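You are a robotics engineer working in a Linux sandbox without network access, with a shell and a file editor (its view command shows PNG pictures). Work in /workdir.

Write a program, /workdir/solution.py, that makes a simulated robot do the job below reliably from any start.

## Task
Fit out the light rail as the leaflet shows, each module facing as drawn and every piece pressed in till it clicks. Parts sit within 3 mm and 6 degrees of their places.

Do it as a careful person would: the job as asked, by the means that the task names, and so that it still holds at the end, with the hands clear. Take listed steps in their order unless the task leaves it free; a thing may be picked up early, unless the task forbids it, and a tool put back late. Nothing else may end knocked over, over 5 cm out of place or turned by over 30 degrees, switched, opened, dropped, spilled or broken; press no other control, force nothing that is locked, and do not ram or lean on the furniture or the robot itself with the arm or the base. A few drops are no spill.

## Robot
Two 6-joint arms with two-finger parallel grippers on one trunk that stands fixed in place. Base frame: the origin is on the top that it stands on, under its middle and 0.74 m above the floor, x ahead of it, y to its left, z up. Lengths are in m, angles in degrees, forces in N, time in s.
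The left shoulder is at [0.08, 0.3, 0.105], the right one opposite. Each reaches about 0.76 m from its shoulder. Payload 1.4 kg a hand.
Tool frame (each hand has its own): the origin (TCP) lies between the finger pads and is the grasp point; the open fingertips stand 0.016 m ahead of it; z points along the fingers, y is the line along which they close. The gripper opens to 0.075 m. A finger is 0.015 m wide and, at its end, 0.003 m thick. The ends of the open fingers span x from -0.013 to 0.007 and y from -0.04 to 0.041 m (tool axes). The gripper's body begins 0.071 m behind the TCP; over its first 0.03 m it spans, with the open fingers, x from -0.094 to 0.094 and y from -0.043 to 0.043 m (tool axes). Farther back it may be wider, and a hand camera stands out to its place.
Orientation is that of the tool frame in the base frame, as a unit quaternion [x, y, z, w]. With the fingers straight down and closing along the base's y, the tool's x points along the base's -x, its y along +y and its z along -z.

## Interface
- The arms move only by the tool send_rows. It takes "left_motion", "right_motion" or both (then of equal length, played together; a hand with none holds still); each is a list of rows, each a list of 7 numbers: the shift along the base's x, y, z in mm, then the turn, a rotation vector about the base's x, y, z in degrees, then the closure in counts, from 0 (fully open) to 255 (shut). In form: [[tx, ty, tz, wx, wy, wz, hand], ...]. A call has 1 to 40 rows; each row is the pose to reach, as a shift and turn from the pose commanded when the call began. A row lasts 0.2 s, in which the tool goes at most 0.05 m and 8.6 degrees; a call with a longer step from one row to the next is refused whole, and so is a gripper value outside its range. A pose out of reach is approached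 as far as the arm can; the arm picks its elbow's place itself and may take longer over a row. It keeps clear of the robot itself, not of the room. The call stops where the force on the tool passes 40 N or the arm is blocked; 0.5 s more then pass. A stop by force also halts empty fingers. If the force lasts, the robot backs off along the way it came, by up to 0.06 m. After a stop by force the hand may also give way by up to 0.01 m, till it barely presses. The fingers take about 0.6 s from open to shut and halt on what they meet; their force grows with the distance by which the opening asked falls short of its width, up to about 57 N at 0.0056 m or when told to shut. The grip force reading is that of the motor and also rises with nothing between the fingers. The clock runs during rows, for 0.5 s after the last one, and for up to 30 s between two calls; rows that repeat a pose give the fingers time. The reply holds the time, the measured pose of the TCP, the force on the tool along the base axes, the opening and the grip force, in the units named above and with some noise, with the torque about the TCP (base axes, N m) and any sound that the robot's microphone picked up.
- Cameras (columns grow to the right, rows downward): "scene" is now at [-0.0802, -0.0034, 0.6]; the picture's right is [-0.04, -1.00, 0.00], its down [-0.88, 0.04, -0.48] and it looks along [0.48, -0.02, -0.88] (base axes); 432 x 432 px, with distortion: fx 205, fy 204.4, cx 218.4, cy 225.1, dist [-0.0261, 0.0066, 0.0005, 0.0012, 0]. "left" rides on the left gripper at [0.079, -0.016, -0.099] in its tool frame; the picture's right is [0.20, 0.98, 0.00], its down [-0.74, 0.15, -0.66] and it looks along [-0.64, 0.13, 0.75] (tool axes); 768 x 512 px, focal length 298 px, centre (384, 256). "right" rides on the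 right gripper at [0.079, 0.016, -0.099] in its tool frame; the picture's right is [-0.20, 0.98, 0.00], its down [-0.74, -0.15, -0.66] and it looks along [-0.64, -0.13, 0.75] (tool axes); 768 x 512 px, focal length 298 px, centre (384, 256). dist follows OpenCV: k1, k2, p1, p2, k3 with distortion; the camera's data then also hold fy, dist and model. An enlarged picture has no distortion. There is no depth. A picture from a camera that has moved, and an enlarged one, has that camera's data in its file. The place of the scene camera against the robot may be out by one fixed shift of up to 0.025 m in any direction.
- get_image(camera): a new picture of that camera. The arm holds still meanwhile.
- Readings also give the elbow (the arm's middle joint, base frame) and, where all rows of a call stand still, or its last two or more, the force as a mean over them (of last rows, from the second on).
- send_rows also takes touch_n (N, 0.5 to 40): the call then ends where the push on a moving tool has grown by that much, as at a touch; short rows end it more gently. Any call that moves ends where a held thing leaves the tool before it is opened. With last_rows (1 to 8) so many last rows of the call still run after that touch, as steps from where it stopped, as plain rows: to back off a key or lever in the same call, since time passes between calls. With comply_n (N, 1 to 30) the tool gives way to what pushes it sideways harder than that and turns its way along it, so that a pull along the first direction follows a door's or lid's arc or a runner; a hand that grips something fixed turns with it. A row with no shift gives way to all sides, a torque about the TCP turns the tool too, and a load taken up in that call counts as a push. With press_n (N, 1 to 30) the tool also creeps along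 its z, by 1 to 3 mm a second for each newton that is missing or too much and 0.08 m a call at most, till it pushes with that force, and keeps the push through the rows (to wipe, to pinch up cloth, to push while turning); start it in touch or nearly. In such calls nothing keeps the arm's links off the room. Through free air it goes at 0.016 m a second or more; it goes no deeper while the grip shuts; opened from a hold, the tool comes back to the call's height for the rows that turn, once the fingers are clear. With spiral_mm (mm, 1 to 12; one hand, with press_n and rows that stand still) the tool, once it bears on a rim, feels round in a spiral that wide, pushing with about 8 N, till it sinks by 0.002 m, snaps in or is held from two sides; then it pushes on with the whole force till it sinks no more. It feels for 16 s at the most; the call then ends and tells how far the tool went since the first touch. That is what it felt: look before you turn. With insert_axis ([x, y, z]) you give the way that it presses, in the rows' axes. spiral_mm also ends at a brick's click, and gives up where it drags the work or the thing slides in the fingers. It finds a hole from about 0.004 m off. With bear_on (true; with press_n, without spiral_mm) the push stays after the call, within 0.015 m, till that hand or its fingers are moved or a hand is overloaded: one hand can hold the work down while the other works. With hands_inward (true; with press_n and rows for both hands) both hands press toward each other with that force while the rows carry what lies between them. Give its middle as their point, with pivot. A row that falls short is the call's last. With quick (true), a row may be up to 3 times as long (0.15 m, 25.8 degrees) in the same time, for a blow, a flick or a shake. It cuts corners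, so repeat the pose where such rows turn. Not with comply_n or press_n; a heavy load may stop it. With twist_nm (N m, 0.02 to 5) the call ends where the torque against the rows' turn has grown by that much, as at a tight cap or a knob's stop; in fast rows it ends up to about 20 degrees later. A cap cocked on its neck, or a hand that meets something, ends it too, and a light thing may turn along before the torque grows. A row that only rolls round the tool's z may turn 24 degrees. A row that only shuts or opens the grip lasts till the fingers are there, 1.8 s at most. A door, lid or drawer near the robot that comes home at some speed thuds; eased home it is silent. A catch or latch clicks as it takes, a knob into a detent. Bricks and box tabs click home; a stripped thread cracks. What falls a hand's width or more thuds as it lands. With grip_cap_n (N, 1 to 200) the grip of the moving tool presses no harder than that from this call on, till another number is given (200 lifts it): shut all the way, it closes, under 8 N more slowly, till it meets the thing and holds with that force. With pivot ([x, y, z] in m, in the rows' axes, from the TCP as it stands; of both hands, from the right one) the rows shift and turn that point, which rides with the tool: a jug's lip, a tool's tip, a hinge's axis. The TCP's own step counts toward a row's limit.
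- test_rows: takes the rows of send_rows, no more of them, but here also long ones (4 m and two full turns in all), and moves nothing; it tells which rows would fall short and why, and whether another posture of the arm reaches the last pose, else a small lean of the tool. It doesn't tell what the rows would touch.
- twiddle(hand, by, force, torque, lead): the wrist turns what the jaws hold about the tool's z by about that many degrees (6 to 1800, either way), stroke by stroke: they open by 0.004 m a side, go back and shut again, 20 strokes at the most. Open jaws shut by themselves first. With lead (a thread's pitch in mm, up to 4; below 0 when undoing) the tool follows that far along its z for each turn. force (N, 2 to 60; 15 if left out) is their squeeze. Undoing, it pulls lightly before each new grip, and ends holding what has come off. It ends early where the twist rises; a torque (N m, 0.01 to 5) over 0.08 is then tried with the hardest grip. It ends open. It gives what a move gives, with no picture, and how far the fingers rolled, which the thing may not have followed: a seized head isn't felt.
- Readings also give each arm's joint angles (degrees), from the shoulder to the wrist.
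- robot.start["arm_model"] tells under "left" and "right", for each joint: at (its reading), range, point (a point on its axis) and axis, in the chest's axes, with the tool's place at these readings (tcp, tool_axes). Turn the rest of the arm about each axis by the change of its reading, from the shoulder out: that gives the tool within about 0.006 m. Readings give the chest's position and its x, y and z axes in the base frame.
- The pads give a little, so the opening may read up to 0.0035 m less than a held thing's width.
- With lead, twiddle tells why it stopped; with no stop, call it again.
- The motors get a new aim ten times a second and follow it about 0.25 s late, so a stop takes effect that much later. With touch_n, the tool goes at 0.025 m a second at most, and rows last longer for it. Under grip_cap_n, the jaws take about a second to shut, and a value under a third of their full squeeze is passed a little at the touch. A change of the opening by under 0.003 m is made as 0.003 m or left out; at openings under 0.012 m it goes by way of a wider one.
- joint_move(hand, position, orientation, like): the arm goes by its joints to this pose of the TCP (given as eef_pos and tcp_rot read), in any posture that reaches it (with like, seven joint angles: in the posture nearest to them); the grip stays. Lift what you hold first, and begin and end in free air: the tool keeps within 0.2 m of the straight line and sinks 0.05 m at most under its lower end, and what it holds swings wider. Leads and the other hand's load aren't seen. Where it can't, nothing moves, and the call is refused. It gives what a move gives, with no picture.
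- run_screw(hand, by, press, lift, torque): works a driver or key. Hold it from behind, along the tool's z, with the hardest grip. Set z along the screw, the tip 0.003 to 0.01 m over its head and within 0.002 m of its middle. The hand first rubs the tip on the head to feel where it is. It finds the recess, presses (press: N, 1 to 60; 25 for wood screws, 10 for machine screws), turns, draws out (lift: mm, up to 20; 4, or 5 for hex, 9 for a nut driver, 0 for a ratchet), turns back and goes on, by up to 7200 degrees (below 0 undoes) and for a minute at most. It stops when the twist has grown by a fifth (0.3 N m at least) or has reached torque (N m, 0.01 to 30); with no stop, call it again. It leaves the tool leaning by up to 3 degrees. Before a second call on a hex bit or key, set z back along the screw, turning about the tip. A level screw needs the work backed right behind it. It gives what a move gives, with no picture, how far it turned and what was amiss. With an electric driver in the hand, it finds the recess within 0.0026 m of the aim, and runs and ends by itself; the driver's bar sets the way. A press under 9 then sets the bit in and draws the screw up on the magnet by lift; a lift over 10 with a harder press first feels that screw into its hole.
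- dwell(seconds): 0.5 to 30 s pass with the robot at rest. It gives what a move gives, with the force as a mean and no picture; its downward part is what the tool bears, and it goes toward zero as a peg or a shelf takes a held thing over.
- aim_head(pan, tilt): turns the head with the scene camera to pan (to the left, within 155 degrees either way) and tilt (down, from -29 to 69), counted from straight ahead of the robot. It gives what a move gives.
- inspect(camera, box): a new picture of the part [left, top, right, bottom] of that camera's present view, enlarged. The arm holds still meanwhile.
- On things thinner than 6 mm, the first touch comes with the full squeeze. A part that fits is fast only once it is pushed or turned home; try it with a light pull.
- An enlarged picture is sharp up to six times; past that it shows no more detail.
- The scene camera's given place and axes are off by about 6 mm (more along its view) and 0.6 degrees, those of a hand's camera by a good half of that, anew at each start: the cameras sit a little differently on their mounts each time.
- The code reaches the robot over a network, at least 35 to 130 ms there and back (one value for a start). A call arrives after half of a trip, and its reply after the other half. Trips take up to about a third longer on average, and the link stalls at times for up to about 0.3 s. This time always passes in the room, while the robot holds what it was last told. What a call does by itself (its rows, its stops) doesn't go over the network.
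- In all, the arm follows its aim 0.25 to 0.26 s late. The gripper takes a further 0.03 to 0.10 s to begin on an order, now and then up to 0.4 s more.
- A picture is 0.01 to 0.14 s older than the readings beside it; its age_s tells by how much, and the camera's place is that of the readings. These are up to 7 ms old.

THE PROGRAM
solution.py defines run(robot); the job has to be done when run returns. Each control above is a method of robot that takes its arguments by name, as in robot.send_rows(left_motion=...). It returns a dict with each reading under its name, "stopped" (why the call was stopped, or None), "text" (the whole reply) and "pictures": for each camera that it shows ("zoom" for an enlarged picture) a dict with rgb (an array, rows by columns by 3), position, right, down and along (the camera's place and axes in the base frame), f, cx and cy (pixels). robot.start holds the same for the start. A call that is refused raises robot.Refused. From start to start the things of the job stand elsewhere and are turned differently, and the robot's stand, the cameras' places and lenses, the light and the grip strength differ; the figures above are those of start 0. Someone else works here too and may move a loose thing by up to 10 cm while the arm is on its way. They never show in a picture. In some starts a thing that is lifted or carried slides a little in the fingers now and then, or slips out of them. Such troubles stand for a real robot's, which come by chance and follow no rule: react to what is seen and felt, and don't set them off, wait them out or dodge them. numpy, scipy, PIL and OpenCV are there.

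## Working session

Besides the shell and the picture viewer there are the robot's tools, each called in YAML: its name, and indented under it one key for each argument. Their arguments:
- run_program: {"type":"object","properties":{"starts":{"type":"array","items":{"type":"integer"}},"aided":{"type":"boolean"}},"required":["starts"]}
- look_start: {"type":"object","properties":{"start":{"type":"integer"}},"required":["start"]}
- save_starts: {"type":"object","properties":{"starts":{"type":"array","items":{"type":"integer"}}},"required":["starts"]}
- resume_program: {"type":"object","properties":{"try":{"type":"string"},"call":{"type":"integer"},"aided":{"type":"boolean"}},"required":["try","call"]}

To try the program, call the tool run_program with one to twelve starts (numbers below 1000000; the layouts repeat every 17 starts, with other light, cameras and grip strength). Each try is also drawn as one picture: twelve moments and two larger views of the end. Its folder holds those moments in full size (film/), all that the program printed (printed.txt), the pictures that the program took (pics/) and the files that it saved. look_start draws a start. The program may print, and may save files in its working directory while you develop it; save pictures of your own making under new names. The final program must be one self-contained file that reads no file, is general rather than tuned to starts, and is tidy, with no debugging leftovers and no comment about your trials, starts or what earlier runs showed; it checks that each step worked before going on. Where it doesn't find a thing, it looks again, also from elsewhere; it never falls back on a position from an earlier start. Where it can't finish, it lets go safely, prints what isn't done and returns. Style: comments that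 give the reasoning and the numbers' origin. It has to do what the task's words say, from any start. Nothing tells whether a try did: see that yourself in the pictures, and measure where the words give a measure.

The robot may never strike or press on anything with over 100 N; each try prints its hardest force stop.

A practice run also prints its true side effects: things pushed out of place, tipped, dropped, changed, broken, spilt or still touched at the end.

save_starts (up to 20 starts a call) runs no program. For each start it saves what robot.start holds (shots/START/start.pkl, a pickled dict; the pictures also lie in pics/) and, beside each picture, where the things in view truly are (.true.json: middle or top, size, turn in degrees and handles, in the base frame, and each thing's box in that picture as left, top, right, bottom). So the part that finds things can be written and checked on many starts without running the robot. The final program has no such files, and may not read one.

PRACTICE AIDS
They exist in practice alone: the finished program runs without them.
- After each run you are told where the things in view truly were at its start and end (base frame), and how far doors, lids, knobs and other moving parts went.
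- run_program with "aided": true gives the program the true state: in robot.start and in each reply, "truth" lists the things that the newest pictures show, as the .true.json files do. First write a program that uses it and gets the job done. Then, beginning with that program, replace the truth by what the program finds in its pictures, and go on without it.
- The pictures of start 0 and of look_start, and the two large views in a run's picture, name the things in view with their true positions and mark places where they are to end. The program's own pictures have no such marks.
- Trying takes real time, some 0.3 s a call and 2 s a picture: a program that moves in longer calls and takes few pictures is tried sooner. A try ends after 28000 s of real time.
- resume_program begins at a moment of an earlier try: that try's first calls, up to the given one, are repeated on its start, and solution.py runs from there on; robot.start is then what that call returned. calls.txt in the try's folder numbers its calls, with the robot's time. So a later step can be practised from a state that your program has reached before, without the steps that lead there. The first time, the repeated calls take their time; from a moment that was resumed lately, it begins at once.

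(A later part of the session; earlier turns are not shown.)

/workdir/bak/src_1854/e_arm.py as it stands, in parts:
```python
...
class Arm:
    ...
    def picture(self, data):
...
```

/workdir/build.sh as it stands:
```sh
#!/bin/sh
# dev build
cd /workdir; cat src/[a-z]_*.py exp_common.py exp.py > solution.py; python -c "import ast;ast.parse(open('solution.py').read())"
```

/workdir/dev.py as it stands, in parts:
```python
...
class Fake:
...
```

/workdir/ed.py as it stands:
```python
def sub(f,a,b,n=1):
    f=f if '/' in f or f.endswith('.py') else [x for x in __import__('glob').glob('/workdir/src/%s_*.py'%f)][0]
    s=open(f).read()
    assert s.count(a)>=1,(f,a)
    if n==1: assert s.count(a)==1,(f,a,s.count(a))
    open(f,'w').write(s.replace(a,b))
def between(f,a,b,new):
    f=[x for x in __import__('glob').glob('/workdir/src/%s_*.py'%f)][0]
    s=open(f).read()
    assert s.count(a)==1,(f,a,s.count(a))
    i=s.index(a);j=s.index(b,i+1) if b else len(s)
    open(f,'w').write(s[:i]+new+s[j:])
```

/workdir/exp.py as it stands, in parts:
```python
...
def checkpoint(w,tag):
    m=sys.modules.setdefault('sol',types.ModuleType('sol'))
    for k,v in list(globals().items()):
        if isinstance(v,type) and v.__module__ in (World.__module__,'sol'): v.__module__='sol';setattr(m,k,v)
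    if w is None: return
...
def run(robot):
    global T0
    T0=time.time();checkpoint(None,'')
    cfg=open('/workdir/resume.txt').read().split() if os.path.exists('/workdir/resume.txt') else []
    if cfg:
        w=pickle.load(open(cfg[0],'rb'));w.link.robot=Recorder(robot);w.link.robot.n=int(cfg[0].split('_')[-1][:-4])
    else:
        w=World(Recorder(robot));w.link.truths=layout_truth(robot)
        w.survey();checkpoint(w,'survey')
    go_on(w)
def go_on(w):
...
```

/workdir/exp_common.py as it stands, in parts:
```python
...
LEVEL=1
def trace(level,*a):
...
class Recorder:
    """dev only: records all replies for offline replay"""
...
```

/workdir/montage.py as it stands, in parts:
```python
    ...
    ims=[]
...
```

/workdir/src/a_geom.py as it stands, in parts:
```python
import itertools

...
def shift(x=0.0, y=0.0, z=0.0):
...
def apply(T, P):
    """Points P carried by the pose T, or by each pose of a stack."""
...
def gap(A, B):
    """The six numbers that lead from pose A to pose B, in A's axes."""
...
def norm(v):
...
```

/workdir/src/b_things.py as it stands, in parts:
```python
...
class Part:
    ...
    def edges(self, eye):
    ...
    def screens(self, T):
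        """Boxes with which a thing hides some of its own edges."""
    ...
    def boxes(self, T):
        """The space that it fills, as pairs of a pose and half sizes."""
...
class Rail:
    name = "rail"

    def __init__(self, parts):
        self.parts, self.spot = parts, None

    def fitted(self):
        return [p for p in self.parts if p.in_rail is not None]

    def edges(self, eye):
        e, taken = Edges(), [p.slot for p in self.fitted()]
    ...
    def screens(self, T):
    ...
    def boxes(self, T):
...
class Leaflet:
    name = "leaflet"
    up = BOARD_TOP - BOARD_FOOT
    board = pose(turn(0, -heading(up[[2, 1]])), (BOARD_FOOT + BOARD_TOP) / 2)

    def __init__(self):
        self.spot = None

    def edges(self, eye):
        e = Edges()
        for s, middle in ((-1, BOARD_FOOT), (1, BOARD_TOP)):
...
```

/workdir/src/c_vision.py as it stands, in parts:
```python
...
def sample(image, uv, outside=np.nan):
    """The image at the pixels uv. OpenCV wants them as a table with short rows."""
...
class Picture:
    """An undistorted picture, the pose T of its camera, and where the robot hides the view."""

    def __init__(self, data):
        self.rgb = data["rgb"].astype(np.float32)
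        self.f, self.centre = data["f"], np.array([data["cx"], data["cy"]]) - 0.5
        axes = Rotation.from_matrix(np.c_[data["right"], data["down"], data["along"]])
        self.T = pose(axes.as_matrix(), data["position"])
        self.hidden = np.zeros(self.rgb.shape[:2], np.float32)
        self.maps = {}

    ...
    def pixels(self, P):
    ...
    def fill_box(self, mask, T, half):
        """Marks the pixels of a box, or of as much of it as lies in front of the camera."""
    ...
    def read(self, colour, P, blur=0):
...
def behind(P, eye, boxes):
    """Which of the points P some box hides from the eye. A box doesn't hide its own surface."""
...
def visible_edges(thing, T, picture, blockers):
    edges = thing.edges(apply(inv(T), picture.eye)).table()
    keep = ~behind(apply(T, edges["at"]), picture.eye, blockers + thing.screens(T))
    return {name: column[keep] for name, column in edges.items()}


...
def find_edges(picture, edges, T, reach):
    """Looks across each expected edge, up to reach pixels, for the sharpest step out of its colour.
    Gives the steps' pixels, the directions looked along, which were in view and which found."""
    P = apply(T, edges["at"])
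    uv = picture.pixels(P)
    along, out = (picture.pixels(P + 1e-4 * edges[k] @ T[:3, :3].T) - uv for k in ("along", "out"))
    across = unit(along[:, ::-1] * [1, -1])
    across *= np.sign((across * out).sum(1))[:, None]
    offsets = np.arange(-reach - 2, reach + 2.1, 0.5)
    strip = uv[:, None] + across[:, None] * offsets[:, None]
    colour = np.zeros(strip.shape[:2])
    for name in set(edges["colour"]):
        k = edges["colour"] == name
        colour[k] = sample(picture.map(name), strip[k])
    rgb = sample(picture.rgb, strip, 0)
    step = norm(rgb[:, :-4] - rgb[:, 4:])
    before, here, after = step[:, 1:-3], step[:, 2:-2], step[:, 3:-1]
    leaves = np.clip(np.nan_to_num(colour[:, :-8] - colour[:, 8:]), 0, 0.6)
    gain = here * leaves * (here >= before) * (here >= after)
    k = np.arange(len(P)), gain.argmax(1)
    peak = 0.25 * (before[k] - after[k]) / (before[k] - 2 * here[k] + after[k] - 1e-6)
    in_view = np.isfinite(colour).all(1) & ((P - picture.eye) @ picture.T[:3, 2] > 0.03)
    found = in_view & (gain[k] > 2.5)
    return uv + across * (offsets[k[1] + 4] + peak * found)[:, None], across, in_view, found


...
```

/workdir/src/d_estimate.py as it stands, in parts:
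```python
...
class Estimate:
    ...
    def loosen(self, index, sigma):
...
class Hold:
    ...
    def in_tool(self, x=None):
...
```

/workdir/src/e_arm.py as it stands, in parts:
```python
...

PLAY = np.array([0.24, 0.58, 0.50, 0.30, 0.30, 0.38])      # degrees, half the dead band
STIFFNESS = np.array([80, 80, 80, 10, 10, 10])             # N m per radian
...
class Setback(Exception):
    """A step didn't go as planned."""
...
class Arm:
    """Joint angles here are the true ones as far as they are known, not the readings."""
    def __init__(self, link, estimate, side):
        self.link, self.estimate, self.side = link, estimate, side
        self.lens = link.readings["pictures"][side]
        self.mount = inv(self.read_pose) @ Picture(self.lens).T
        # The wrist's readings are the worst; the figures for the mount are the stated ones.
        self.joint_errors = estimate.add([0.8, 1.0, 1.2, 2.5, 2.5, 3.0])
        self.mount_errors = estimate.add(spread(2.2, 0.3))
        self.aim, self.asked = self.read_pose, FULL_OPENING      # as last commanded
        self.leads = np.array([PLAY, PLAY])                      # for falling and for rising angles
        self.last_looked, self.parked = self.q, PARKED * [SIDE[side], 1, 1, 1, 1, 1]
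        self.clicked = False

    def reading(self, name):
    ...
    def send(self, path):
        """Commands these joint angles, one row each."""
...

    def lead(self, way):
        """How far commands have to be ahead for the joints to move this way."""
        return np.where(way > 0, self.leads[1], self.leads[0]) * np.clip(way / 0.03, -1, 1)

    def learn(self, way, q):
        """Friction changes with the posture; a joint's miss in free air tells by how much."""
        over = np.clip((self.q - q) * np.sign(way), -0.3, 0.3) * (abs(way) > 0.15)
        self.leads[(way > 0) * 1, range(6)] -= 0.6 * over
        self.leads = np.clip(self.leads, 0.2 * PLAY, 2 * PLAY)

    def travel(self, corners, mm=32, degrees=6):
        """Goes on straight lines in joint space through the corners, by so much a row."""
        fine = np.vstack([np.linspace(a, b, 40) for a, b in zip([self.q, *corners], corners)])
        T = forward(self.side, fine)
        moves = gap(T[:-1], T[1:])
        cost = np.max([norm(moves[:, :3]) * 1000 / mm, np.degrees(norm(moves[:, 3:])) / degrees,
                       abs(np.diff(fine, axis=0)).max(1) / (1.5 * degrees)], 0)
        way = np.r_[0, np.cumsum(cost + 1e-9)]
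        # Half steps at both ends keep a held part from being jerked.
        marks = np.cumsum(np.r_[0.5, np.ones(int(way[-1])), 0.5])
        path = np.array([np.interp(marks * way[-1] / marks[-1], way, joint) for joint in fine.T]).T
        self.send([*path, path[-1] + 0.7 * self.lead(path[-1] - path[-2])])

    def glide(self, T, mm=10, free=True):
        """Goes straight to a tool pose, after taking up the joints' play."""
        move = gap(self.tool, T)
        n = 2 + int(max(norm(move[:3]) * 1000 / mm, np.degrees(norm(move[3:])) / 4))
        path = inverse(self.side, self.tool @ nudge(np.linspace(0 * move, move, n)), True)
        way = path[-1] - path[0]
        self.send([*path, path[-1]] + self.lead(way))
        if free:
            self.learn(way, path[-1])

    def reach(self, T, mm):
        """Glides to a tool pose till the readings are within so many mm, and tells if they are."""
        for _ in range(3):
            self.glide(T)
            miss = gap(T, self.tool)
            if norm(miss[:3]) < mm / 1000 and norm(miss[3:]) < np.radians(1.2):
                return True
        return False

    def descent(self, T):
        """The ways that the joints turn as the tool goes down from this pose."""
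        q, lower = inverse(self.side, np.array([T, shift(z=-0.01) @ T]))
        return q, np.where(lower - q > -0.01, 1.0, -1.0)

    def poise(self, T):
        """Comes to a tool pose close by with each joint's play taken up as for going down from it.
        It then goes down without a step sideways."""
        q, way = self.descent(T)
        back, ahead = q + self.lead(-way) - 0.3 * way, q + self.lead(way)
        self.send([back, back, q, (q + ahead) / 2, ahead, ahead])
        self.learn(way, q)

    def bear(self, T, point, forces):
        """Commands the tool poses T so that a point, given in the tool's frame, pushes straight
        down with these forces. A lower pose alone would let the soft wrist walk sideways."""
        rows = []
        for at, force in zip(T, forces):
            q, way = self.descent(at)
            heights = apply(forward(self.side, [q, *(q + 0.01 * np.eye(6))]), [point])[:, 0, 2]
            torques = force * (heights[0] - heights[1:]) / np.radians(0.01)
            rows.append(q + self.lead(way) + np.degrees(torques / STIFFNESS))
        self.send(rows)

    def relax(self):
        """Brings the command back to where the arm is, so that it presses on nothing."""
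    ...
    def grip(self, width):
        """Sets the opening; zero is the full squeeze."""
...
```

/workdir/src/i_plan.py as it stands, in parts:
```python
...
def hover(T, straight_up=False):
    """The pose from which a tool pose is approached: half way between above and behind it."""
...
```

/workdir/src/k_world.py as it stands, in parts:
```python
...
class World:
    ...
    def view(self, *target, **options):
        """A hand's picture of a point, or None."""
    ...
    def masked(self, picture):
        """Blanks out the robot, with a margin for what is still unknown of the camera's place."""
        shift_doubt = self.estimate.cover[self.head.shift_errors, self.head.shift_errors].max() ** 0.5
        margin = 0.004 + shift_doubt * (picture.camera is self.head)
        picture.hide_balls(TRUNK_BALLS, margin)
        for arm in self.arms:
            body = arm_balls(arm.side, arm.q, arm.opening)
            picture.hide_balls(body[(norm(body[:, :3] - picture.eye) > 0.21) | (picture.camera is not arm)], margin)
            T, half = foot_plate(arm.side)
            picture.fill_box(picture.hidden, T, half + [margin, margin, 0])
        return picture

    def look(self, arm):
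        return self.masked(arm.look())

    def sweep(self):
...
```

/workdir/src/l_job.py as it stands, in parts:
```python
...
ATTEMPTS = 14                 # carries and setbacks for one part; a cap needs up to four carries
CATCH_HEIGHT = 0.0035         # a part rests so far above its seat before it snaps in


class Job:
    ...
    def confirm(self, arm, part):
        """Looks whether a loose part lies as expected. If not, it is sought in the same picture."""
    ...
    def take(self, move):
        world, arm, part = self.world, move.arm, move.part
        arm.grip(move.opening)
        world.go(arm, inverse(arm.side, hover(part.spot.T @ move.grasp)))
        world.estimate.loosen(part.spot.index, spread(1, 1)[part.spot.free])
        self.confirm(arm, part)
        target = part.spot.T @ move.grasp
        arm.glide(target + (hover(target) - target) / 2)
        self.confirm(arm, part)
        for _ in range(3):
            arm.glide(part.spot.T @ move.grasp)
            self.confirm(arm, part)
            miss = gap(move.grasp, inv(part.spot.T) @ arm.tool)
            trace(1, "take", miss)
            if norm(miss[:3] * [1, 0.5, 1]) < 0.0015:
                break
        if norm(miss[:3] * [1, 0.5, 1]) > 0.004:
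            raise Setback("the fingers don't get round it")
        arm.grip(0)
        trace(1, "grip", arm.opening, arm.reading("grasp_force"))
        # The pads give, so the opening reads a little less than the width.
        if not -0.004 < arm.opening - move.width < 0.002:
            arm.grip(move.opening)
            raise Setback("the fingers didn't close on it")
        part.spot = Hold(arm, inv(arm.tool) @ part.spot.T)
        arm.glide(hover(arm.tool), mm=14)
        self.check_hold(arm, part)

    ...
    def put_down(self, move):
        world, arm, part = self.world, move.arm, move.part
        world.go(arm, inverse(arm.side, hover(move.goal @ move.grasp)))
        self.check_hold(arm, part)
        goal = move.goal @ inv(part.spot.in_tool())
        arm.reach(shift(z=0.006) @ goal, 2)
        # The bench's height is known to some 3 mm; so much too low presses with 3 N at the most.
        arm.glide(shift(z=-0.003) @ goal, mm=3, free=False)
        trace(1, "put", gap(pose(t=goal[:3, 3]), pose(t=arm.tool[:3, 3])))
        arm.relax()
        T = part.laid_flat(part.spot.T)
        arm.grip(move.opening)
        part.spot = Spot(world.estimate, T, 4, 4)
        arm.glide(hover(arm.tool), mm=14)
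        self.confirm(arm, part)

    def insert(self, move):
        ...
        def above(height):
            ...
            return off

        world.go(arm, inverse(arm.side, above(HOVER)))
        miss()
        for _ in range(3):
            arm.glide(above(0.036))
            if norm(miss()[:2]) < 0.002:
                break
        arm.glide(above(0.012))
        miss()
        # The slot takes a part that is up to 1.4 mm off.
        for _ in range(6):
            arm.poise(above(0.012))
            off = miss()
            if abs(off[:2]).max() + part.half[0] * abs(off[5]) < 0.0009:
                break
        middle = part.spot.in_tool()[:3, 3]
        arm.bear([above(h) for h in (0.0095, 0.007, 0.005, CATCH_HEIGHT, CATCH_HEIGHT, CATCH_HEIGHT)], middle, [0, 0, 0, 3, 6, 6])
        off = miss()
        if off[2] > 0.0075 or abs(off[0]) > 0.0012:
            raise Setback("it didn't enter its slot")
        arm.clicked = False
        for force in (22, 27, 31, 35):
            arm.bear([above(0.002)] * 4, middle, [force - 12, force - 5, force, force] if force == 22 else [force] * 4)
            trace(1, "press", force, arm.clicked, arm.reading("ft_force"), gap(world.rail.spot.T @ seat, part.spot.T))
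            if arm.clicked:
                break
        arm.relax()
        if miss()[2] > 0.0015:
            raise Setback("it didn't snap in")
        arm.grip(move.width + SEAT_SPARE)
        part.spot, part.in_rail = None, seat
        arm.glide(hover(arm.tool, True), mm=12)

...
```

resume_program:
  try: "022_start12"
  call: 72
  aided: true

```text
start 12: the program ran to its end; ended at 359 s after 187 calls; force stops 1, the hardest at 40 N; side effects: put white is still touched; picture: runs/023_start12/film.png
truly, at the start (base frame, m): feed module middle [0.221, -0.057, 0.013], turned -138.0 degrees; green light module middle [0.17, -0.197, 0.016], turned -19.0 degrees; red light module middle [0.264, 0.224, 0.016], turned -38.0 degrees; white light module middle [-0.059, 0.134, 0.016], turned 137.0 degrees; yellow light module middle [0.681, 0.337, 0.016], turned -141.0 degrees; purple light module middle [0.51, 0.389, 0.016], turned -35.0 degrees; end cap middle [0.471, 0.166, 0.011], turned 56.0 degrees; end cap middle [0.358, 0.04, 0.011], turned 105.0 degrees; light rail leaflet middle [0.557, -0.009, 0.133], turned -138.0 degrees
truly, at the end (base frame, m): feed module middle [0.417, 0.297, 0.021], turned -135.0 degrees; green light module middle [0.374, 0.253, 0.024], turned -135.0 degrees; red light module middle [0.329, 0.209, 0.024], turned -135.0 degrees; white light module middle [0.231, 0.505, 0.306], turned 49.0 degrees; yellow light module middle [0.681, 0.337, 0.016], turned -141.0 degrees; purple light module middle [0.51, 0.389, 0.016], turned -35.0 degrees; end cap middle [0.471, 0.166, 0.011], turned 56.0 degrees; end cap middle [0.358, 0.04, 0.011], turned 105.0 degrees
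.2, -1.7, 21.7] [2.69 -3.89 -3.94 | -1.03 -0.94 0.24]
miss [0.93 0.11 -0.74 | -0.06 -0.06 0.34]
== red module True call 183 clock 275 real 95
PLAN white module left True 1.0 tilt 5 5
take [-1.53 -1.15 0.45 | -0.02 -0.30 -0.10]
take [-0.85 -1.05 1.15 | 0.27 -0.18 0.40]
take [-0.85 -0.42 -0.24 | -0.20 -0.13 -0.48]
grip 0.0392 51.0
hold 0.15 [-0.41 0.07 0.44 | -0.22 0.23 -0.06]
HELD True 0.6 [292.25 168.16  20.  ] 5
miss [-1.81 0.77 51.41 | 1.01 -0.32 0.33]
miss [-2.53 -1.95 35.26 | 0.00 0.05 0.43]
miss [0.24 -1.92 33.31 | -0.45 -0.51 0.26]
white module: it isn't seen in the fingers
HELD True 0.6 [292.04 167.96  20.  ] 5
hold 0.15 [-0.50 -0.18 0.66 | -0.79 0.21 -0.09]
miss [-1.21 -0.70 58.74 | -0.28 -0.04 0.04]
miss [-0.32 -2.54 32.69 | -0.59 -0.13 0.01]
miss [-0.92 -1.92 33.98 | -0.74 0.13 0.06]
miss [0.76 0.40 35.09 | 0.17 -0.44 0.30]
white module: it isn't seen in the fingers
HELD True 0.8 [292.06 167.94  20.  ] 5
hold 0.15 [-0.48 -0.14 0.72 | -0.57 0.05 0.06]
miss [-1.05 -1.10 50.32 | -0.17 -0.11 0.22]
miss [-0.44 -1.35 34.07 | -0.29 0.00 0.17]
white module: it isn't seen in the fingers
HELD True 0.9 [292.08 167.93  20.  ] 6
white module: it isn't seen in the fingers
HELD True 0.9 [292.08 167.93  20.  ] 6
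white module: it isn't seen in the fingers
HELD True 0.9 [292.08 167.93  20.  ] 6
white module: it isn't seen in the fingers
HELD True 0.9 [292.08 167.93  20.  ] 6
white module: it isn't seen in the fingers
HELD True 0.9 [292.08 167.93  20.  ] 6
white module: it isn't seen in the fingers
HELD True 0.9 [292.08 167.93  20.  ] 6
hold 3 [-0.25 -0.25 0.38 | -1.11 -0.01 0.10]
miss [-0.69 -1.47 57.42 | -1.23 -0.33 -0.19]
miss [-0.61 -2.23 35.56 | -0.88 0.01 0.13]
hold 0.15 [0.33 0.11 -0.37 | 0.53 -0.36 -0.43]
miss [1.17 -0.76 33.42 | 0.30 -0.74 -0.64]
miss [-0.82 -1.85 10.74 | -0.72 0.33 0.40]
miss [-1.08 -1.96 10.12 | -0.79 0.31 0.13]
white module: it isn't seen in the fingers
HELD True 1.4 [292.02 167.96  20.  ] 8
hold 0.15 [0.64 0.13 -0.65 | 0.44 -0.60 -0.27]
miss [-1.75 -1.69 48.30 | 0.41 -0.69 0.21]
miss [-0.23 -1.90 32.36 | -0.37 0.04 -0.00]
white module: it isn't seen in the fingers
HELD True 1.1 [292.04 167.95  20.  ] 7
white module: it isn't seen in the fingers
HELD True 1.1 [292.04 167.95  20.  ] 7
white module: it isn't seen in the fingers
HELD True 1.1 [292.04 167.95  20.  ] 7
white module: it isn't seen in the fingers
HELD True 1.1 [292.04 167.95  20.  ] 7
white module: it isn't seen in the fingers
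== white module False call 257 clock 349 real 164
```

```bash
cd /workdir; head -75 runs/023_start12/printed.txt | cut -c1-200; sed -n 1,3p runs/023_start12/calls.txt; ls runs/023_start12 | head -20
```

```text
PLAN feed module left True 0.9 tilt 0 0
take [-0.42 1.24 -0.30 | -0.27 -0.08 0.14]
grip 0.0392 50.5
HELD True 0.8 [423.65 300.36  20.  ] 0
miss [0.02 1.18 51.47 | 0.23 0.48 0.28]
miss [0.24 -1.04 36.36 | -0.12 0.06 -0.01]
miss [0.05 -0.84 11.52 | -0.02 0.03 0.24]
miss [-0.51 0.44 11.05 | -0.25 0.23 0.22]
miss [-0.12 0.02 5.07 | -0.08 0.28 0.18]
['heard: snap']
feed module: the left arm stopped: stopped in row 3 (left hand): the force on the tool passed its limit at 40 N (the readings are from after the stop); the commanded pose is now the measured one
['heard: pop']
HELD True 0.8 [423.82 300.46  20.  ] 0
miss [-0.14 0.23 46.27 | -0.25 -0.47 0.37]
miss [-0.25 -0.76 35.63 | -0.31 0.12 0.20]
miss [-0.90 -0.87 11.00 | -0.21 0.10 0.02]
miss [-0.57 -1.22 10.69 | -0.25 -0.04 -0.19]
miss [-1.13 -1.44 10.17 | -0.38 0.15 -0.18]
miss [-1.17 0.11 10.72 | -0.11 0.19 0.20]
miss [-1.57 -0.12 11.46 | -0.16 0.32 -0.08]
miss [-0.51 -0.64 11.01 | -0.17 -0.03 -0.25]
miss [-0.29 -0.03 5.07 | -0.02 0.15 0.18]
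['heard: snap']
press 22 True [2.4, -0.3, 22.9] [-0.31 -0.76 -1.44 | -0.31 0.02 0.19]
miss [-0.06 0.11 0.51 | -0.07 -0.15 0.28]
== feed module True call 117 clock 189 real 35
PLAN green module left True 2.9 tilt -5 -5
take [-2.19 -0.26 0.60 | -0.28 -0.12 0.10]
take [-2.24 -1.05 2.67 | 0.04 -0.06 0.29]
take [-1.63 -0.43 0.20 | -0.25 0.01 0.17]
grip 0.0392 51.0
HELD True 1.0 [380.6  256.19  20.  ] -5
miss [-1.53 -0.04 50.15 | -0.32 0.31 -0.12]
miss [-0.39 -0.14 34.03 | -0.62 -0.17 0.26]
miss [0.02 0.06 8.57 | -0.19 -0.30 -0.27]
miss [-0.72 -0.70 10.02 | -0.41 0.01 -0.18]
miss [-0.38 0.05 4.29 | -0.20 0.23 0.44]
['heard: snap']
press 22 True [-0.7, -0.6, 23.5] [-1.35 -0.74 -2.23 | -0.46 0.21 0.54]
miss [-0.03 -0.02 -0.17 | -0.10 -0.30 0.55]
== green module True call 148 clock 234 real 63
PLAN red module left True 1.1 tilt -5 -5
take [1.06 -0.50 0.69 | -0.01 -0.10 -0.16]
grip 0.0392 51.0
HELD True 1.3 [336.53 211.3   20.  ] -5
miss [-1.00 -0.91 47.08 | 0.01 -0.77 0.42]
miss [0.69 -1.99 32.51 | -0.24 -0.58 0.26]
miss [0.41 -0.91 36.60 | 0.42 -0.34 0.07]
miss [0.47 -0.64 9.95 | -0.18 -0.29 0.09]
miss [0.11 -1.03 10.00 | 0.02 -0.10 -0.10]
miss [0.43 -1.46 9.59 | 0.10 -0.28 0.15]
miss [-0.97 -1.23 9.60 | 0.08 -0.08 0.26]
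miss [-1.59 -1.28 10.11 | -0.12 0.10 0.41]
miss [0.40 -0.47 10.73 | 0.36 -0.27 -0.09]
miss [-0.95 0.09 4.65 | 0.22 0.07 0.55]
['heard: snap']
press 22 True [-1.2, -1.7, 21.7] [2.69 -3.89 -3.94 | -1.03 -0.94 0.24]
miss [0.93 0.11 -0.74 | -0.06 -0.06 0.34]
== red module True call 183 clock 275 real 95
PLAN white module left True 1.0 tilt 5 5
take [-1.53 -1.15 0.45 | -0.02 -0.30 -0.10]
take [-0.85 -1.05 1.15 | 0.27 -0.18 0.40]
take [-0.85 -0.42 -0.24 | -0.20 -0.13 -0.48]
grip 0.0392 51.0
hold 0.15 [-0.41 0.07 0.44 | -0.22 0.23 -0.06]
HELD True 0.6 [292.25 168.16  20.  ] 5
miss [-1.81 0.77 51.41 | 1.01 -0.32 0.33]
miss [-2.53 -1.95 35.26 | 0.00 0.05 0.43]
miss [0.24 -1.92 33.31 | -0.45 -0.51 0.26]
white module: it isn't seen in the fingers
HELD True 0.6 [292.04 167.96  20.  ] 5
hold 0.15 [-0.50 -0.18 0.66 | -0.79 0.21 -0.09]
miss [-1.21 -0.70 58.74 | -0.28 -0.04 0.04]
miss [-0.32 -2.54 32.69 | -0.59 -0.13 0.01]
miss [-0.92 -1.92 33.98 | -0.74 0.13 0.06]
1 2.1 s aim_head
2 2.1 s inspect
3 3.8 s aim_head
calls.txt
ck_117.pkl
ck_148.pkl
ck_183.pkl
ck_257.pkl
film
film.png
pics
printed.txt
replay.pkl
solution.py
```

```bash
cd /workdir; export OMP_NUM_THREADS=1 OPENBLAS_NUM_THREADS=1; cat > t.py <<'E'
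exec(open('/workdir/dev.py').read())
exec(open('/workdir/exp.py').read())
T0=time.time();checkpoint(None,'');LEVEL=0
np.set_printoptions(precision=2,suppress=True,linewidth=200)
fake=Fake('runs/023_start12',112)
old=Arm.poise
def p(s,T):
    q,way=s.descent(T);l=s.lead(way);e=s.estimate.x[s.joint_errors].copy()
    old(s,T);print(fake.k,'way',way,'lead',l,'miss',s.q-q,'err',e)
Arm.poise=p
w=pickle.load(open('runs/022_start12/ck_72.pkl','rb'));w.link.robot=Recorder(fake)
try: go_on(w)
except Diverged as e: print(e)
E
python t.py; grep -n get_image runs/023_start12/calls.txt | sed -n '62,75p' | tr '\n' ';'; ls runs/023_start12/pics | tail -42 | tr '\n' ' '
```

```text
17 way [ 1.  1.  1. -1.  1.  1.] lead [ 0.26  0.56  0.4  -0.41  0.43  0.38] miss [ 0.06  0.08 -0.   -0.18  0.44  0.29] err [ 0.43  0.22 -0.01 -1.29 -0.72 -4.01]
feed module: the left arm stopped: stopped in row 3 (left hand): the force on the tool passed its limit at 40 N (the readings are from after the stop); the commanded pose is now the measured one
29 way [ 1.  1.  1. -1.  1.  1.] lead [ 0.23  0.45  0.26 -0.16  0.25  0.21] miss [ 0.15  0.19 -0.   -0.02  0.19 -0.24] err [ 0.34  0.21  0.07 -1.38 -1.09 -4.  ]
31 way [ 1.  1.  1. -1.  1.  1.] lead [ 0.14  0.34  0.26 -0.15  0.14  0.35] miss [ 0.05  0.24  0.03 -0.11  0.41 -0.14] err [ 0.29  0.2   0.09 -1.39 -1.12 -4.01]
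33 way [ 1.  1.  1. -1.  1.  1.] lead [ 0.11  0.19  0.25 -0.08  0.06  0.43] miss [ 0.04  0.16  0.05 -0.26  0.2   0.14] err [ 0.3   0.19  0.1  -1.38 -1.13 -4.06]
35 way [ 1.  1.  1. -1.  1.  1.] lead [ 0.08  0.12  0.22 -0.06  0.06  0.35] miss [ 0.01  0.13 -0.14 -0.13  0.35 -0.07] err [ 0.3   0.19  0.07 -1.4  -1.16 -4.09]
37 way [ 1.  1.  1. -1.  1.  1.] lead [ 0.08  0.12  0.3  -0.06  0.06  0.39] miss [ 0.04  0.19 -0.03 -0.01  0.11 -0.22] err [ 0.29  0.2   0.07 -1.4  -1.18 -4.11]
== feed module True call 45 clock 189 real 4
68 way [ 1.  1.  1. -1.  1.  1.] lead [ 0.05  0.66  0.23 -0.06  0.44  0.49] miss [-0.03  0.46 -0.17  0.05  0.45 -0.23] err [ 0.26  0.43 -0.25 -1.48 -0.97 -4.06]
== green module True call 76 clock 234 real 6
95 way [ 1.  1.  1. -1.  1.  1.] lead [ 0.07  0.54  0.1  -0.06  0.6   0.6 ] miss [ 0.31 -0.04  0.5  -0.45 -0.1  -0.17] err [ 0.52  0.45  0.01 -1.65 -0.94 -4.16]
97 way [ 1.  1.  1. -1.  1.  1.] lead [ 0.05  0.56  0.1  -0.06  0.6   0.7 ] miss [ 0.24 -0.12  0.64 -0.55 -0.26  0.03] err [ 0.36  0.39  0.06 -1.68 -0.99 -4.19]
99 way [ 1.  1.  1. -1.  1.  1.] lead [ 0.05  0.63  0.1  -0.06  0.6   0.69] miss [ 0.24 -0.01  0.56 -0.56 -0.14 -0.09] err [ 0.29  0.33  0.11 -1.71 -1.   -4.21]
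101 way [ 1.  1.  1. -1.  1.  1.] lead [ 0.05  0.64  0.1  -0.06  0.6   0.74] miss [ 0.26  0.2   0.26 -0.32  0.04  0.11] err [ 0.37  0.32  0.13 -1.78 -0.98 -4.17]
103 way [ 1.  1.  1. -1.  1.  1.] lead [ 0.05  0.51  0.1  -0.06  0.58  0.67] miss [ 0.28 -0.33  0.6  -0.59 -0.3  -0.25] err [ 0.42  0.26  0.18 -1.84 -0.92 -4.17]
== red module True call 111 clock 275 real 9
call 112 send_rows
201:201 299.5 s get_image;203:203 301.0 s get_image;205:205 302.9 s get_image;208:208 306.2 s get_image;210:210 308.3 s get_image;212:212 309.8 s get_image;214:214 311.3 s get_image;216:216 313.2 s get_image;220:220 317.7 s get_image;222:222 319.4 s get_image;224:224 321.3 s get_image;227:227 324.6 s get_image;228:228 325.0 s get_image;229:229 325.5 s get_image;254_left.json 254_left.png 256_left.json 256_left.png 258_left.json 258_left.png 262_left.json 262_left.png 263_left.json 263_left.png 264_left.json 264_left.png 265_left.json 265_left.png 266_left.json 266_left.png 267_left.json 267_left.png 269_left.json 269_left.png 271_left.json 271_left.png 273_left.json 273_left.png 275_left.json 275_left.png 277_left.json 277_left.png 282_left.json 282_left.png 284_left.json 284_left.png 286_left.json 286_left.png 290_left.json 290_left.png 291_left.json 291_left.png 292_left.json 292_left.png 293_left.json 293_left.png 
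```

```bash
cd /workdir; export OMP_NUM_THREADS=1 OPENBLAS_NUM_THREADS=1; L=2 S=0.62 python rp.py runs/023_start12 runs/022_start12/ck_72.pkl c5c 131,133 180 0 600 330 | tail -12 | cut -c1-230
```

```text
hold 0.15 [-0.03 -0.03 0.06 | -0.11 -0.03 -0.02]
sight rail True 0.87 171 moved [1.53 0.37 -1.04 | -0.28 -0.05 -0.12] left [0.28 0.08 -0.41 | -0.19 -0.01 0.02] sig [1.08 1.24 1.29 | 0.46 0.39 0.37]
miss [-2.53 -1.95 35.26 | 0.00 0.05 0.43]
sight white module True 0.9 85 moved [0.00 -0.09 -0.04 | -0.33 0.07 -0.12] left [-0.00 -0.07 -0.01 | -0.27 0.04 -0.10] sig [0.77 0.72 0.79 | 0.52 0.63 0.44]
hold 0.15 [0.00 -0.01 -0.02 | -0.06 0.03 -0.01]
sight rail True 0.92 161 moved [0.95 0.06 -0.00 | -0.05 -0.22 -0.09] left [0.18 0.00 -0.09 | -0.07 -0.10 -0.01] sig [0.90 0.96 1.03 | 0.43 0.35 0.33]
miss [0.24 -1.92 33.31 | -0.45 -0.51 0.26]
sight white module False 0.76 59 moved [-1.36 -1.28 1.43 | -3.60 1.00 -0.64] left [-1.36 -1.28 1.43 | -3.60 1.00 -0.64] sig [0.76 0.71 0.78 | 0.51 0.64 0.42]
sight white module False 0.71 55 moved [-1.71 -1.35 1.75 | -3.45 1.32 -0.45] left [-1.71 -1.35 1.75 | -3.45 1.32 -0.45] sig [4.31 0.71 4.31 | 0.53 8.51 0.45]
sight white module False 0.72 56 moved [-1.71 -1.36 1.77 | -3.49 1.31 -0.53] left [-1.71 -1.36 1.77 | -3.49 1.31 -0.53] sig [10.80 0.72 10.80 | 0.55 29.54 0.48]
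white module: it isn't seen in the fingers
diverged call 134 send_rows
```

View /workdir/v/c5c.png

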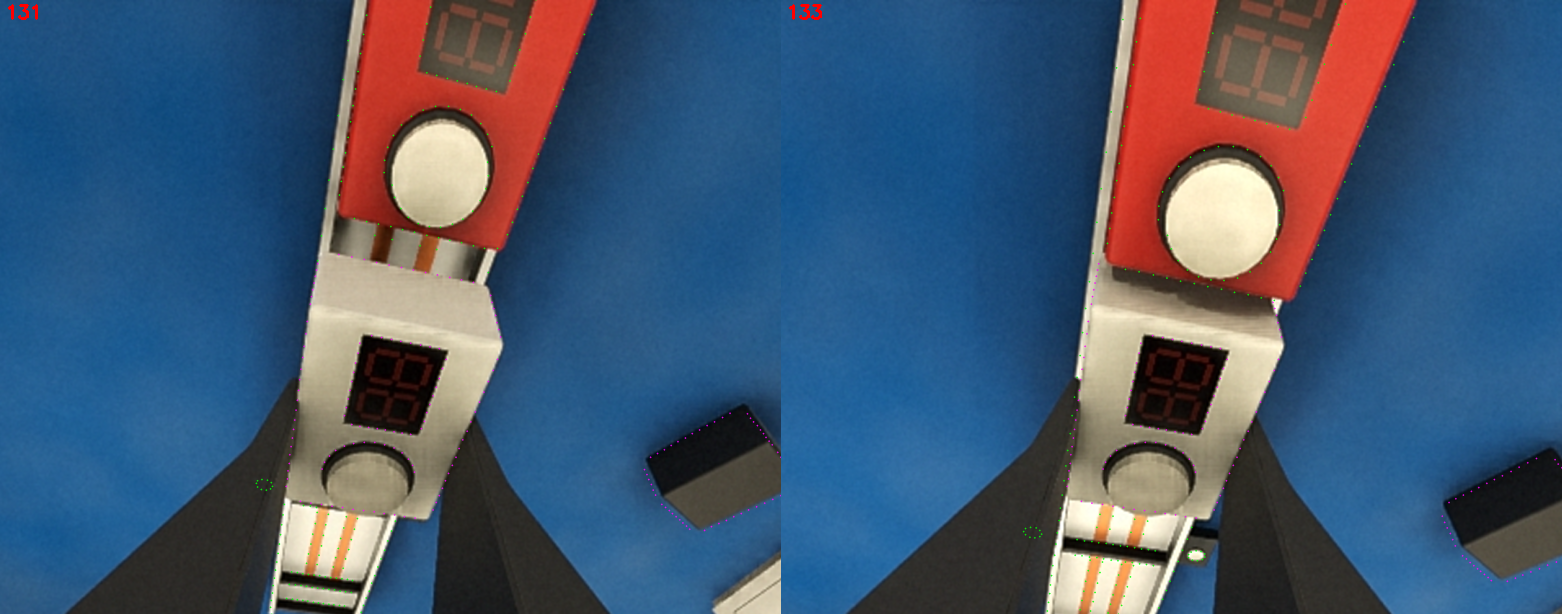

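```bash
cd /workdir; export OMP_NUM_THREADS=1 OPENBLAS_NUM_THREADS=1; python - <<'E'
from ed import *
sub('e','''PLAY = np.array([0.24, 0.58, 0.50, 0.30, 0.30, 0.38])      # degrees, half the dead band''','''PLAY = np.array([0.25, 0.65, 0.52, 0.40, 0.30, 0.40])      # degrees, half the dead band''')
sub('e','''        self.leads = np.array([PLAY, PLAY])                      # for falling and for rising angles
''','''        self.sag = np.zeros(6)                                   # the middle of the dead bands
''')
between('e','    def lead(self, way):','    def travel','''    def lead(self, way):
        """How far commands have to be ahead for the joints to move this way."""
        return PLAY * np.clip(way / 0.03, -1, 1) - self.sag

    def learn(self, q):
        """Weight and friction change with the posture; a miss in free air tells by how much."""
        trace(2, "learn", list((self.q - q).round(2)), list(self.sag.round(2)))
        self.sag = np.clip(self.sag + 0.6 * np.clip(self.q - q, -0.3, 0.3), -PLAY, PLAY)

''')
sub('e','''        way = path[-1] - path[0]
        self.send([*path, path[-1]] + self.lead(way))
        if free:
            self.learn(way, path[-1])
''','''        self.send([*path, path[-1]] + self.lead(path[-1] - path[0]))
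        if learn:
            self.learn(path[-1])
''')
sub('e',"def glide(self, T, mm=10, free=True):","def glide(self, T, mm=10, learn=True):")
between('e','    def reach(self, T, mm):','    def descent','''    def withdraw(self, T):
        self.glide(T, mm=14, learn=False)

''')
sub('e','''        self.send([back, back, q, (q + ahead) / 2, ahead, ahead])
        self.learn(way, q)''','''        self.send([back, back, q - self.sag, ahead, ahead])
        self.learn(q)''')
sub('e',"q + self.lead(-way) - 0.3 * way","q + self.lead(-way) - 0.25 * way")
sub('e','''        self.send(rows)

''','''        # Under load the links give, by about 0.01 degrees a newton, which the readings don't show.
        self.estimate.loosen(self.joint_errors, 0.01 * max(forces))
        self.send(rows)

''')
sub('c','''        self.hidden = np.zeros(self.rgb.shape[:2], np.float32)
''','''        self.hidden, self.rail = np.zeros((2, *self.rgb.shape[:2]), np.float32)
''')
sub('c','''and where the robot hides the view."""''','''where the robot hides the view and where
    the rail is."""''')
sub('c','''    keep = ~behind(apply(T, edges["at"]), picture.eye, blockers + thing.screens(T))
''','''    P = apply(T, edges["at"])
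    keep = ~behind(P, picture.eye, blockers + thing.screens(T))
    if thing.colour in ("white", "grey"):           # such an outline is lost against the white rail
        keep &= ~edges["outline"] | (sample(picture.rail, picture.pixels(P), 0) == 0)
''')
sub('b','''    name = "rail"
''','''    name, colour = "rail", None
''')
sub('b','''    name = "leaflet"
''','''    name, colour = "leaflet", None
''')
sub('k','''            picture.fill_box(picture.hidden, T, half + [margin, margin, 0])
''','''            picture.fill_box(picture.hidden, T, half + [margin, margin, 0])
        if self.rail.spot:
            T, half = self.rail.boxes(self.rail.spot.T)[0]
            for x in np.linspace(-0.9, 0.9, 10) * half[0]:
                picture.fill_box(picture.rail, T @ shift(x), half * [0.1, 1, 1] + 0.002)
''')
between('l','        for _ in range(3):\n            arm.glide(part.spot.T @ move.grasp)','        arm.grip(0)','''        for tolerance in (0.0013, 0.0015, 0.002, 0.003):
            arm.glide(part.spot.T @ move.grasp)
            self.confirm(arm, part)
            miss = (arm.tool - part.spot.T @ move.grasp)[:3, 3]
            trace(1, "take", miss * 1000)
            if norm(miss * [0.6, 0.6, 1]) < tolerance:
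                break
        else:
            raise Setback("the fingers don't get round it")
''')
sub('l','''        arm.glide(hover(arm.tool), mm=14)
        self.check_hold''','''        arm.withdraw(hover(arm.tool))
        self.check_hold''')
sub('l','''        arm.glide(hover(arm.tool), mm=14)
        self.confirm''','''        arm.withdraw(hover(arm.tool))
        self.confirm''')
sub('l',"arm.glide(hover(arm.tool, True), mm=12)","arm.withdraw(hover(arm.tool, True))",2)
sub('l',"arm.reach(shift(z=0.006) @ goal, 2)","arm.glide(shift(z=0.006) @ goal)")
sub('l',"free=False","learn=False")
between('l','        arm.glide(above(0.012))','        if miss()[2] > 0.0015','''        arm.glide(above(0.012))
        # The slot takes a part that is up to 1.4 mm off.
        for tolerance in np.linspace(0.0007, 0.0013, 7):
            off = miss()
            if max(abs(off[0]) + part.half[1] * abs(off[5]), abs(off[1]) + part.half[0] * abs(off[5])) < tolerance:
                break
            arm.poise(above(0.012))
        middle = part.spot.in_tool()[:3, 3]
        arm.bear([above(h) for h in (0.0095, 0.007, 0.005, 0.004, 0.004, 0.004)], middle, [0, 0, 0, 3, 6, 6])
        off = miss()
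        if off[2] > 0.0075 or abs(off[0]) > 0.0012:
            raise Setback("it didn't enter its slot")
        # The force grows slowly, so that the part snaps in with no more than it needs.
        arm.clicked = False
        with contextlib.suppress(Setback):
            for force in (15, 19, 23, 27, 31, 35):
                arm.bear([above(0.003)] * 4, middle, force + np.array([-3, -2, -1, 0]))
                trace(1, "press", force, arm.clicked, arm.reading("ft_force"), gap(world.rail.spot.T @ seat, part.spot.T))
                if arm.clicked:
                    break
        arm.relax()
''')
sub('l','''CATCH_HEIGHT = 0.0035         # a part rests so far above its seat before it snaps in
''','')
sub('a','import itertools','import contextlib\nimport itertools')
sub('exp.py','''w.link.robot=Recorder(robot);w.link.robot.n=''','''[setattr(a,'sag',getattr(a,'sag',np.zeros(6))) for a in w.arms];w.link.robot=Recorder(robot);w.link.robot.n=''')
E
echo /workdir/runs/023_start12/ck_183.pkl > resume.txt; ./build.sh
```

```text
(no output)
```

resume_program:
  try: "023_start12"
  call: 183
  aided: true

```text
start 12: the program ran to its end; ended at 1084 s after 491 calls; force stops 1, the hardest at 40 N; side effects: none; picture: runs/024_start12/film.png
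truly, at the start (base frame, m): feed module middle [0.221, -0.057, 0.013], turned -138.0 degrees; green light module middle [0.17, -0.197, 0.016], turned -19.0 degrees; red light module middle [0.264, 0.224, 0.016], turned -38.0 degrees; white light module middle [-0.059, 0.134, 0.016], turned 137.0 degrees; yellow light module middle [0.681, 0.337, 0.016], turned -141.0 degrees; purple light module middle [0.51, 0.389, 0.016], turned -35.0 degrees; end cap middle [0.471, 0.166, 0.011], turned 56.0 degrees; end cap middle [0.358, 0.04, 0.011], turned 105.0 degrees; light rail leaflet middle [0.557, -0.009, 0.133], turned -138.0 degrees
truly, at the end (base frame, m): feed module middle [0.417, 0.297, 0.021], turned -135.0 degrees; green light module middle [0.374, 0.253, 0.024], turned -135.0 degrees; red light module middle [0.329, 0.209, 0.024], turned -135.0 degrees; white light module middle [0.286, 0.166, 0.024], turned -134.0 degrees; yellow light module middle [0.242, 0.122, 0.024], turned -135.0 degrees; purple light module middle [0.198, 0.078, 0.024], turned -135.0 degrees; end cap middle [0.471, 0.166, 0.011], turned 56.0 degrees; end cap middle [0.449, 0.328, 0.024], turned 45.0 degrees
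t64(0.78), 'dark', [0.48, 0.17])]
PLAN second end cap left False 4.6 tilt 45 -37
matches []
matches [(np.float64(0.07), 'dark', [0.46, 0.14])]
second end cap: the second end cap isn't where it was
matches []
matches [(np.float64(0.78), 'dark', [0.48, 0.17])]
PLAN second end cap left False 4.6 tilt 45 -37
matches []
matches [(np.float64(0.09), 'dark', [0.45, 0.14])]
second end cap: the second end cap isn't where it was
matches []
matches [(np.float64(0.78), 'dark', [0.48, 0.17])]
PLAN second end cap left False 4.6 tilt 45 -37
matches []
matches [(np.float64(0.06), 'dark', [0.46, 0.14])]
second end cap: the second end cap isn't where it was
matches []
matches [(np.float64(0.78), 'dark', [0.48, 0.17])]
PLAN second end cap left False 4.6 tilt 45 -37
matches []
matches [(np.float64(0.09), 'dark', [0.45, 0.14])]
second end cap: the second end cap isn't where it was
matches []
matches [(np.float64(0.78), 'dark', [0.48, 0.17])]
PLAN second end cap left False 4.6 tilt 45 -37
matches []
matches [(np.float64(0.07), 'dark', [0.45, 0.13])]
second end cap: the second end cap isn't where it was
matches []
matches [(np.float64(0.78), 'dark', [0.48, 0.17])]
PLAN second end cap left False 4.6 tilt 45 -37
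matches []
matches [(np.float64(0.07), 'dark', [0.46, 0.14])]
second end cap: the second end cap isn't where it was
matches []
matches [(np.float64(0.78), 'dark', [0.48, 0.17])]
PLAN second end cap left False 4.6 tilt 45 -37
matches []
matches [(np.float64(0.04), 'dark', [0.46, 0.13])]
second end cap: the second end cap isn't where it was
matches []
matches [(np.float64(0.78), 'dark', [0.48, 0.17])]
PLAN second end cap left False 4.6 tilt 45 -37
matches []
matches [(np.float64(0.07), 'dark', [0.45, 0.14])]
second end cap: the second end cap isn't where it was
matches []
matches [(np.float64(0.78), 'dark', [0.47, 0.16])]
PLAN second end cap left False 4.6 tilt 45 -37
matches []
matches [(np.float64(0.08), 'dark', [0.45, 0.14])]
second end cap: the second end cap isn't where it was
matches []
matches [(np.float64(0.78), 'dark', [0.48, 0.16])]
PLAN second end cap left False 4.6 tilt 45 -37
matches []
matches [(np.float64(0.09), 'dark', [0.45, 0.13])]
second end cap: the second end cap isn't where it was
matches []
matches [(np.float64(0.78), 'dark', [0.47, 0.16])]
PLAN second end cap left False 4.6 tilt 45 -37
matches []
matches [(np.float64(0.09), 'dark', [0.45, 0.14])]
second end cap: the second end cap isn't where it was
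== second end cap False call 673 clock 1079 real 396
```

```bash
cd /workdir; export OMP_NUM_THREADS=1 OPENBLAS_NUM_THREADS=1; grep -v "^matches" runs/024_start12/printed.txt | head -125 | cut -c1-130
```

```text
PLAN white module left True 1.0 tilt 5 5
take [ 1.68  2.84 -4.27]
take [0.18 1.14 0.84]
grip 0.0392 50.9
HELD True 0.6 [292.35 168.06  20.  ] 5
miss [-2.13 1.45 51.71 | 1.03 -0.08 0.07]
miss [-2.55 -0.75 35.85 | 0.13 -0.01 0.13]
miss [-1.43 -0.88 34.81 | -0.34 -0.09 -0.01]
miss [-0.23 0.05 12.41 | -0.02 0.13 -0.17]
miss [-0.48 2.40 8.18 | 0.80 0.12 0.01]
white module: it didn't enter its slot
HELD True 0.6 [292.06 167.89  20.  ] 5
miss [-0.79 2.34 58.35 | 1.14 0.16 -0.12]
miss [-0.31 -1.10 34.52 | -0.14 0.04 0.27]
miss [0.10 -1.01 11.79 | -0.15 -0.07 -0.27]
miss [-0.61 -0.18 10.98 | 0.01 0.12 -0.05]
miss [-0.74 2.59 8.03 | 0.66 -0.03 0.02]
white module: it didn't enter its slot
HELD True 0.5 [292.02 167.9   20.  ] 5
miss [-1.32 1.56 58.56 | 0.85 -0.04 -0.11]
miss [-0.86 -1.54 34.84 | -0.06 -0.03 0.18]
miss [-0.34 -1.67 10.28 | -0.13 -0.00 0.43]
miss [-0.08 -0.17 10.86 | -0.08 -0.13 0.16]
miss [-0.05 0.18 4.29 | 0.04 -0.14 0.25]
['heard: snap']
press 15 True [-1.8, 0.1, 14.4] [0.23 -0.88 -1.45 | -0.29 -0.39 0.39]
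miss [0.00 0.15 -0.79 | 0.01 -0.22 0.22]
== white module True call 232 clock 332 real 38
PLAN yellow module left False 4.2 tilt 45 45
take [-0.26 -1.4   2.45]
take [ 1.36 -0.49  2.01]
take [ 1.39 -0.06 -0.73]
grip 0.0392 51.2
hold 0.15 [1.72 -0.04 -2.60 | -0.06 -9.26 -0.07]
HELD False 3.9 [250.   370.    16.68] 46
hold 0.15 [1.16 0.59 0.07 | 0.30 -0.23 -1.46]
put [0.16 0.35 -3.90 | 0.00 0.00 0.00]
PLAN yellow module left True 0.8 tilt 0 0
take [ 0.46 -0.12  0.66]
grip 0.0392 51.2
HELD True 0.7 [247.76 123.78  20.  ] 0
miss [-4.37 -2.49 47.05 | -0.79 0.58 0.21]
miss [-1.05 -0.65 35.68 | -0.37 0.28 0.04]
miss [-0.50 -0.83 12.35 | -0.25 0.12 -0.16]
miss [0.59 -0.10 11.40 | -0.09 -0.16 0.04]
miss [-0.15 -0.01 4.91 | 0.03 0.09 0.16]
['heard: snap']
press 15 True [-0.8, -0.5, 16.1] [-1.18 -0.15 -0.89 | -0.40 0.25 0.32]
miss [-0.29 0.03 0.10 | -0.27 -0.22 0.24]
== yellow module True call 279 clock 392 real 71
PLAN purple module left True 1.2 tilt 15 15
take [ 0.69 -0.26  1.69]
take [ 0.51 -0.    1.27]
grip 0.0392 51.0
HELD True 0.7 [204.19  79.77  20.  ] 15
miss [-3.33 -0.86 47.28 | -0.29 0.80 0.47]
miss [0.35 -2.17 35.16 | -0.24 0.20 -0.06]
miss [0.56 -1.09 34.66 | -0.12 0.11 -0.06]
miss [-0.70 -1.60 10.73 | -0.30 0.33 0.01]
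miss [-0.02 -2.18 10.27 | -0.04 -0.05 -0.09]
miss [-0.08 -1.42 9.80 | -0.34 -0.07 -0.01]
miss [-0.57 -1.43 9.26 | -0.24 0.13 -0.14]
miss [-1.15 -1.06 11.12 | -0.09 0.07 0.30]
miss [-0.63 -1.54 11.11 | -0.13 -0.02 0.12]
miss [-0.15 -1.81 10.82 | -0.41 -0.26 0.13]
miss [-1.02 0.04 4.59 | -0.13 0.04 0.35]
press 15 False [-2.6, 0.8, 18.3] [-0.72 -0.37 2.42 | -0.01 -0.01 0.26]
['heard: snap']
press 19 True [-0.4, -1.9, 19.4] [-0.52 -0.64 -1.75 | -0.45 0.06 0.04]
miss [0.10 0.00 -0.90 | -0.18 0.20 0.21]
== purple module True call 320 clock 437 real 100
PLAN first end cap left False 8.3 tilt 5 5
take [-1.63  1.21 -3.89]
take [-0.38 -0.25 -2.17]
take [ 0.37 -0.15 -0.28]
grip 0.03 51.1
hold 0.15 [-0.53 -0.46 0.11 | 0.04 0.13 -0.25]
HELD False 7.6 [ 70. 130.  11.] 5
put [-0.19 1.55 -0.38 | 0.00 0.00 0.00]
PLAN first end cap right False 5.3 tilt 35 -39
take [-0.39  0.44 -0.32]
grip 0.0392 50.7
HELD False 4.5 [130.   -50.    17.51] -39
put [1.63 -0.02 -2.87 | 0.00 0.00 0.00]
PLAN first end cap left True 0.6 tilt 0 0
take [-0.1  -0.22  0.99]
grip 0.0392 50.9
HELD True 0.5 [454.08 328.47  22.5 ] -1
miss [6.36 2.91 51.99 | -0.14 -1.11 0.42]
miss [3.50 3.16 33.89 | -0.03 0.21 0.41]
hold 0.15 [-0.36 -0.13 0.41 | 0.02 -0.72 0.07]
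miss [-1.85 1.51 35.15 | 0.48 -0.09 -0.10]
miss [1.27 -0.60 38.55 | -0.29 -0.33 -0.14]
miss [0.56 0.08 11.73 | -0.12 -0.10 -0.12]
miss [0.21 -0.02 5.24 | 0.01 0.07 -0.04]
['heard: snap']
press 15 True [-0.2, 0.1, 16.1] [0.46 0.31 -0.96 | 0.16 0.14 0.06]
miss [0.32 -0.13 0.13 | 0.02 0.24 -0.01]
== first end cap True call 399 clock 569 real 165
PLAN second end cap left False 4.6 tilt 45 -37
second end cap: the second end cap isn't where it was
PLAN second end cap left False 4.6 tilt 45 -37
second end cap: the second end cap isn't where it was
PLAN second end cap left False 4.6 tilt 45 -37
second end cap: the second end cap isn't where it was
PLAN second end cap left False 4.6 tilt 45 -37
second end cap: the second end cap isn't where it was
PLAN second end cap left False 4.6 tilt 45 -37
second end cap: the second end cap isn't where it was
PLAN second end cap left False 4.6 tilt 45 -37
second end cap: the second end cap isn't where it was
PLAN second end cap left False 4.6 tilt 45 -37
second end cap: the second end cap isn't where it was
PLAN second end cap left False 4.6 tilt 45 -37
second end cap: the second end cap isn't where it was
PLAN second end cap left False 4.6 tilt 45 -37
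second end cap: the second end cap isn't where it was
PLAN second end cap left False 4.6 tilt 45 -37
second end cap: the second end cap isn't where it was
PLAN second end cap left False 4.6 tilt 45 -37
second end cap: the second end cap isn't where it was
PLAN second end cap left False 4.6 tilt 45 -37
second end cap: the second end cap isn't where it was
PLAN second end cap left False 4.6 tilt 45 -37
second end cap: the second end cap isn't where it was
```

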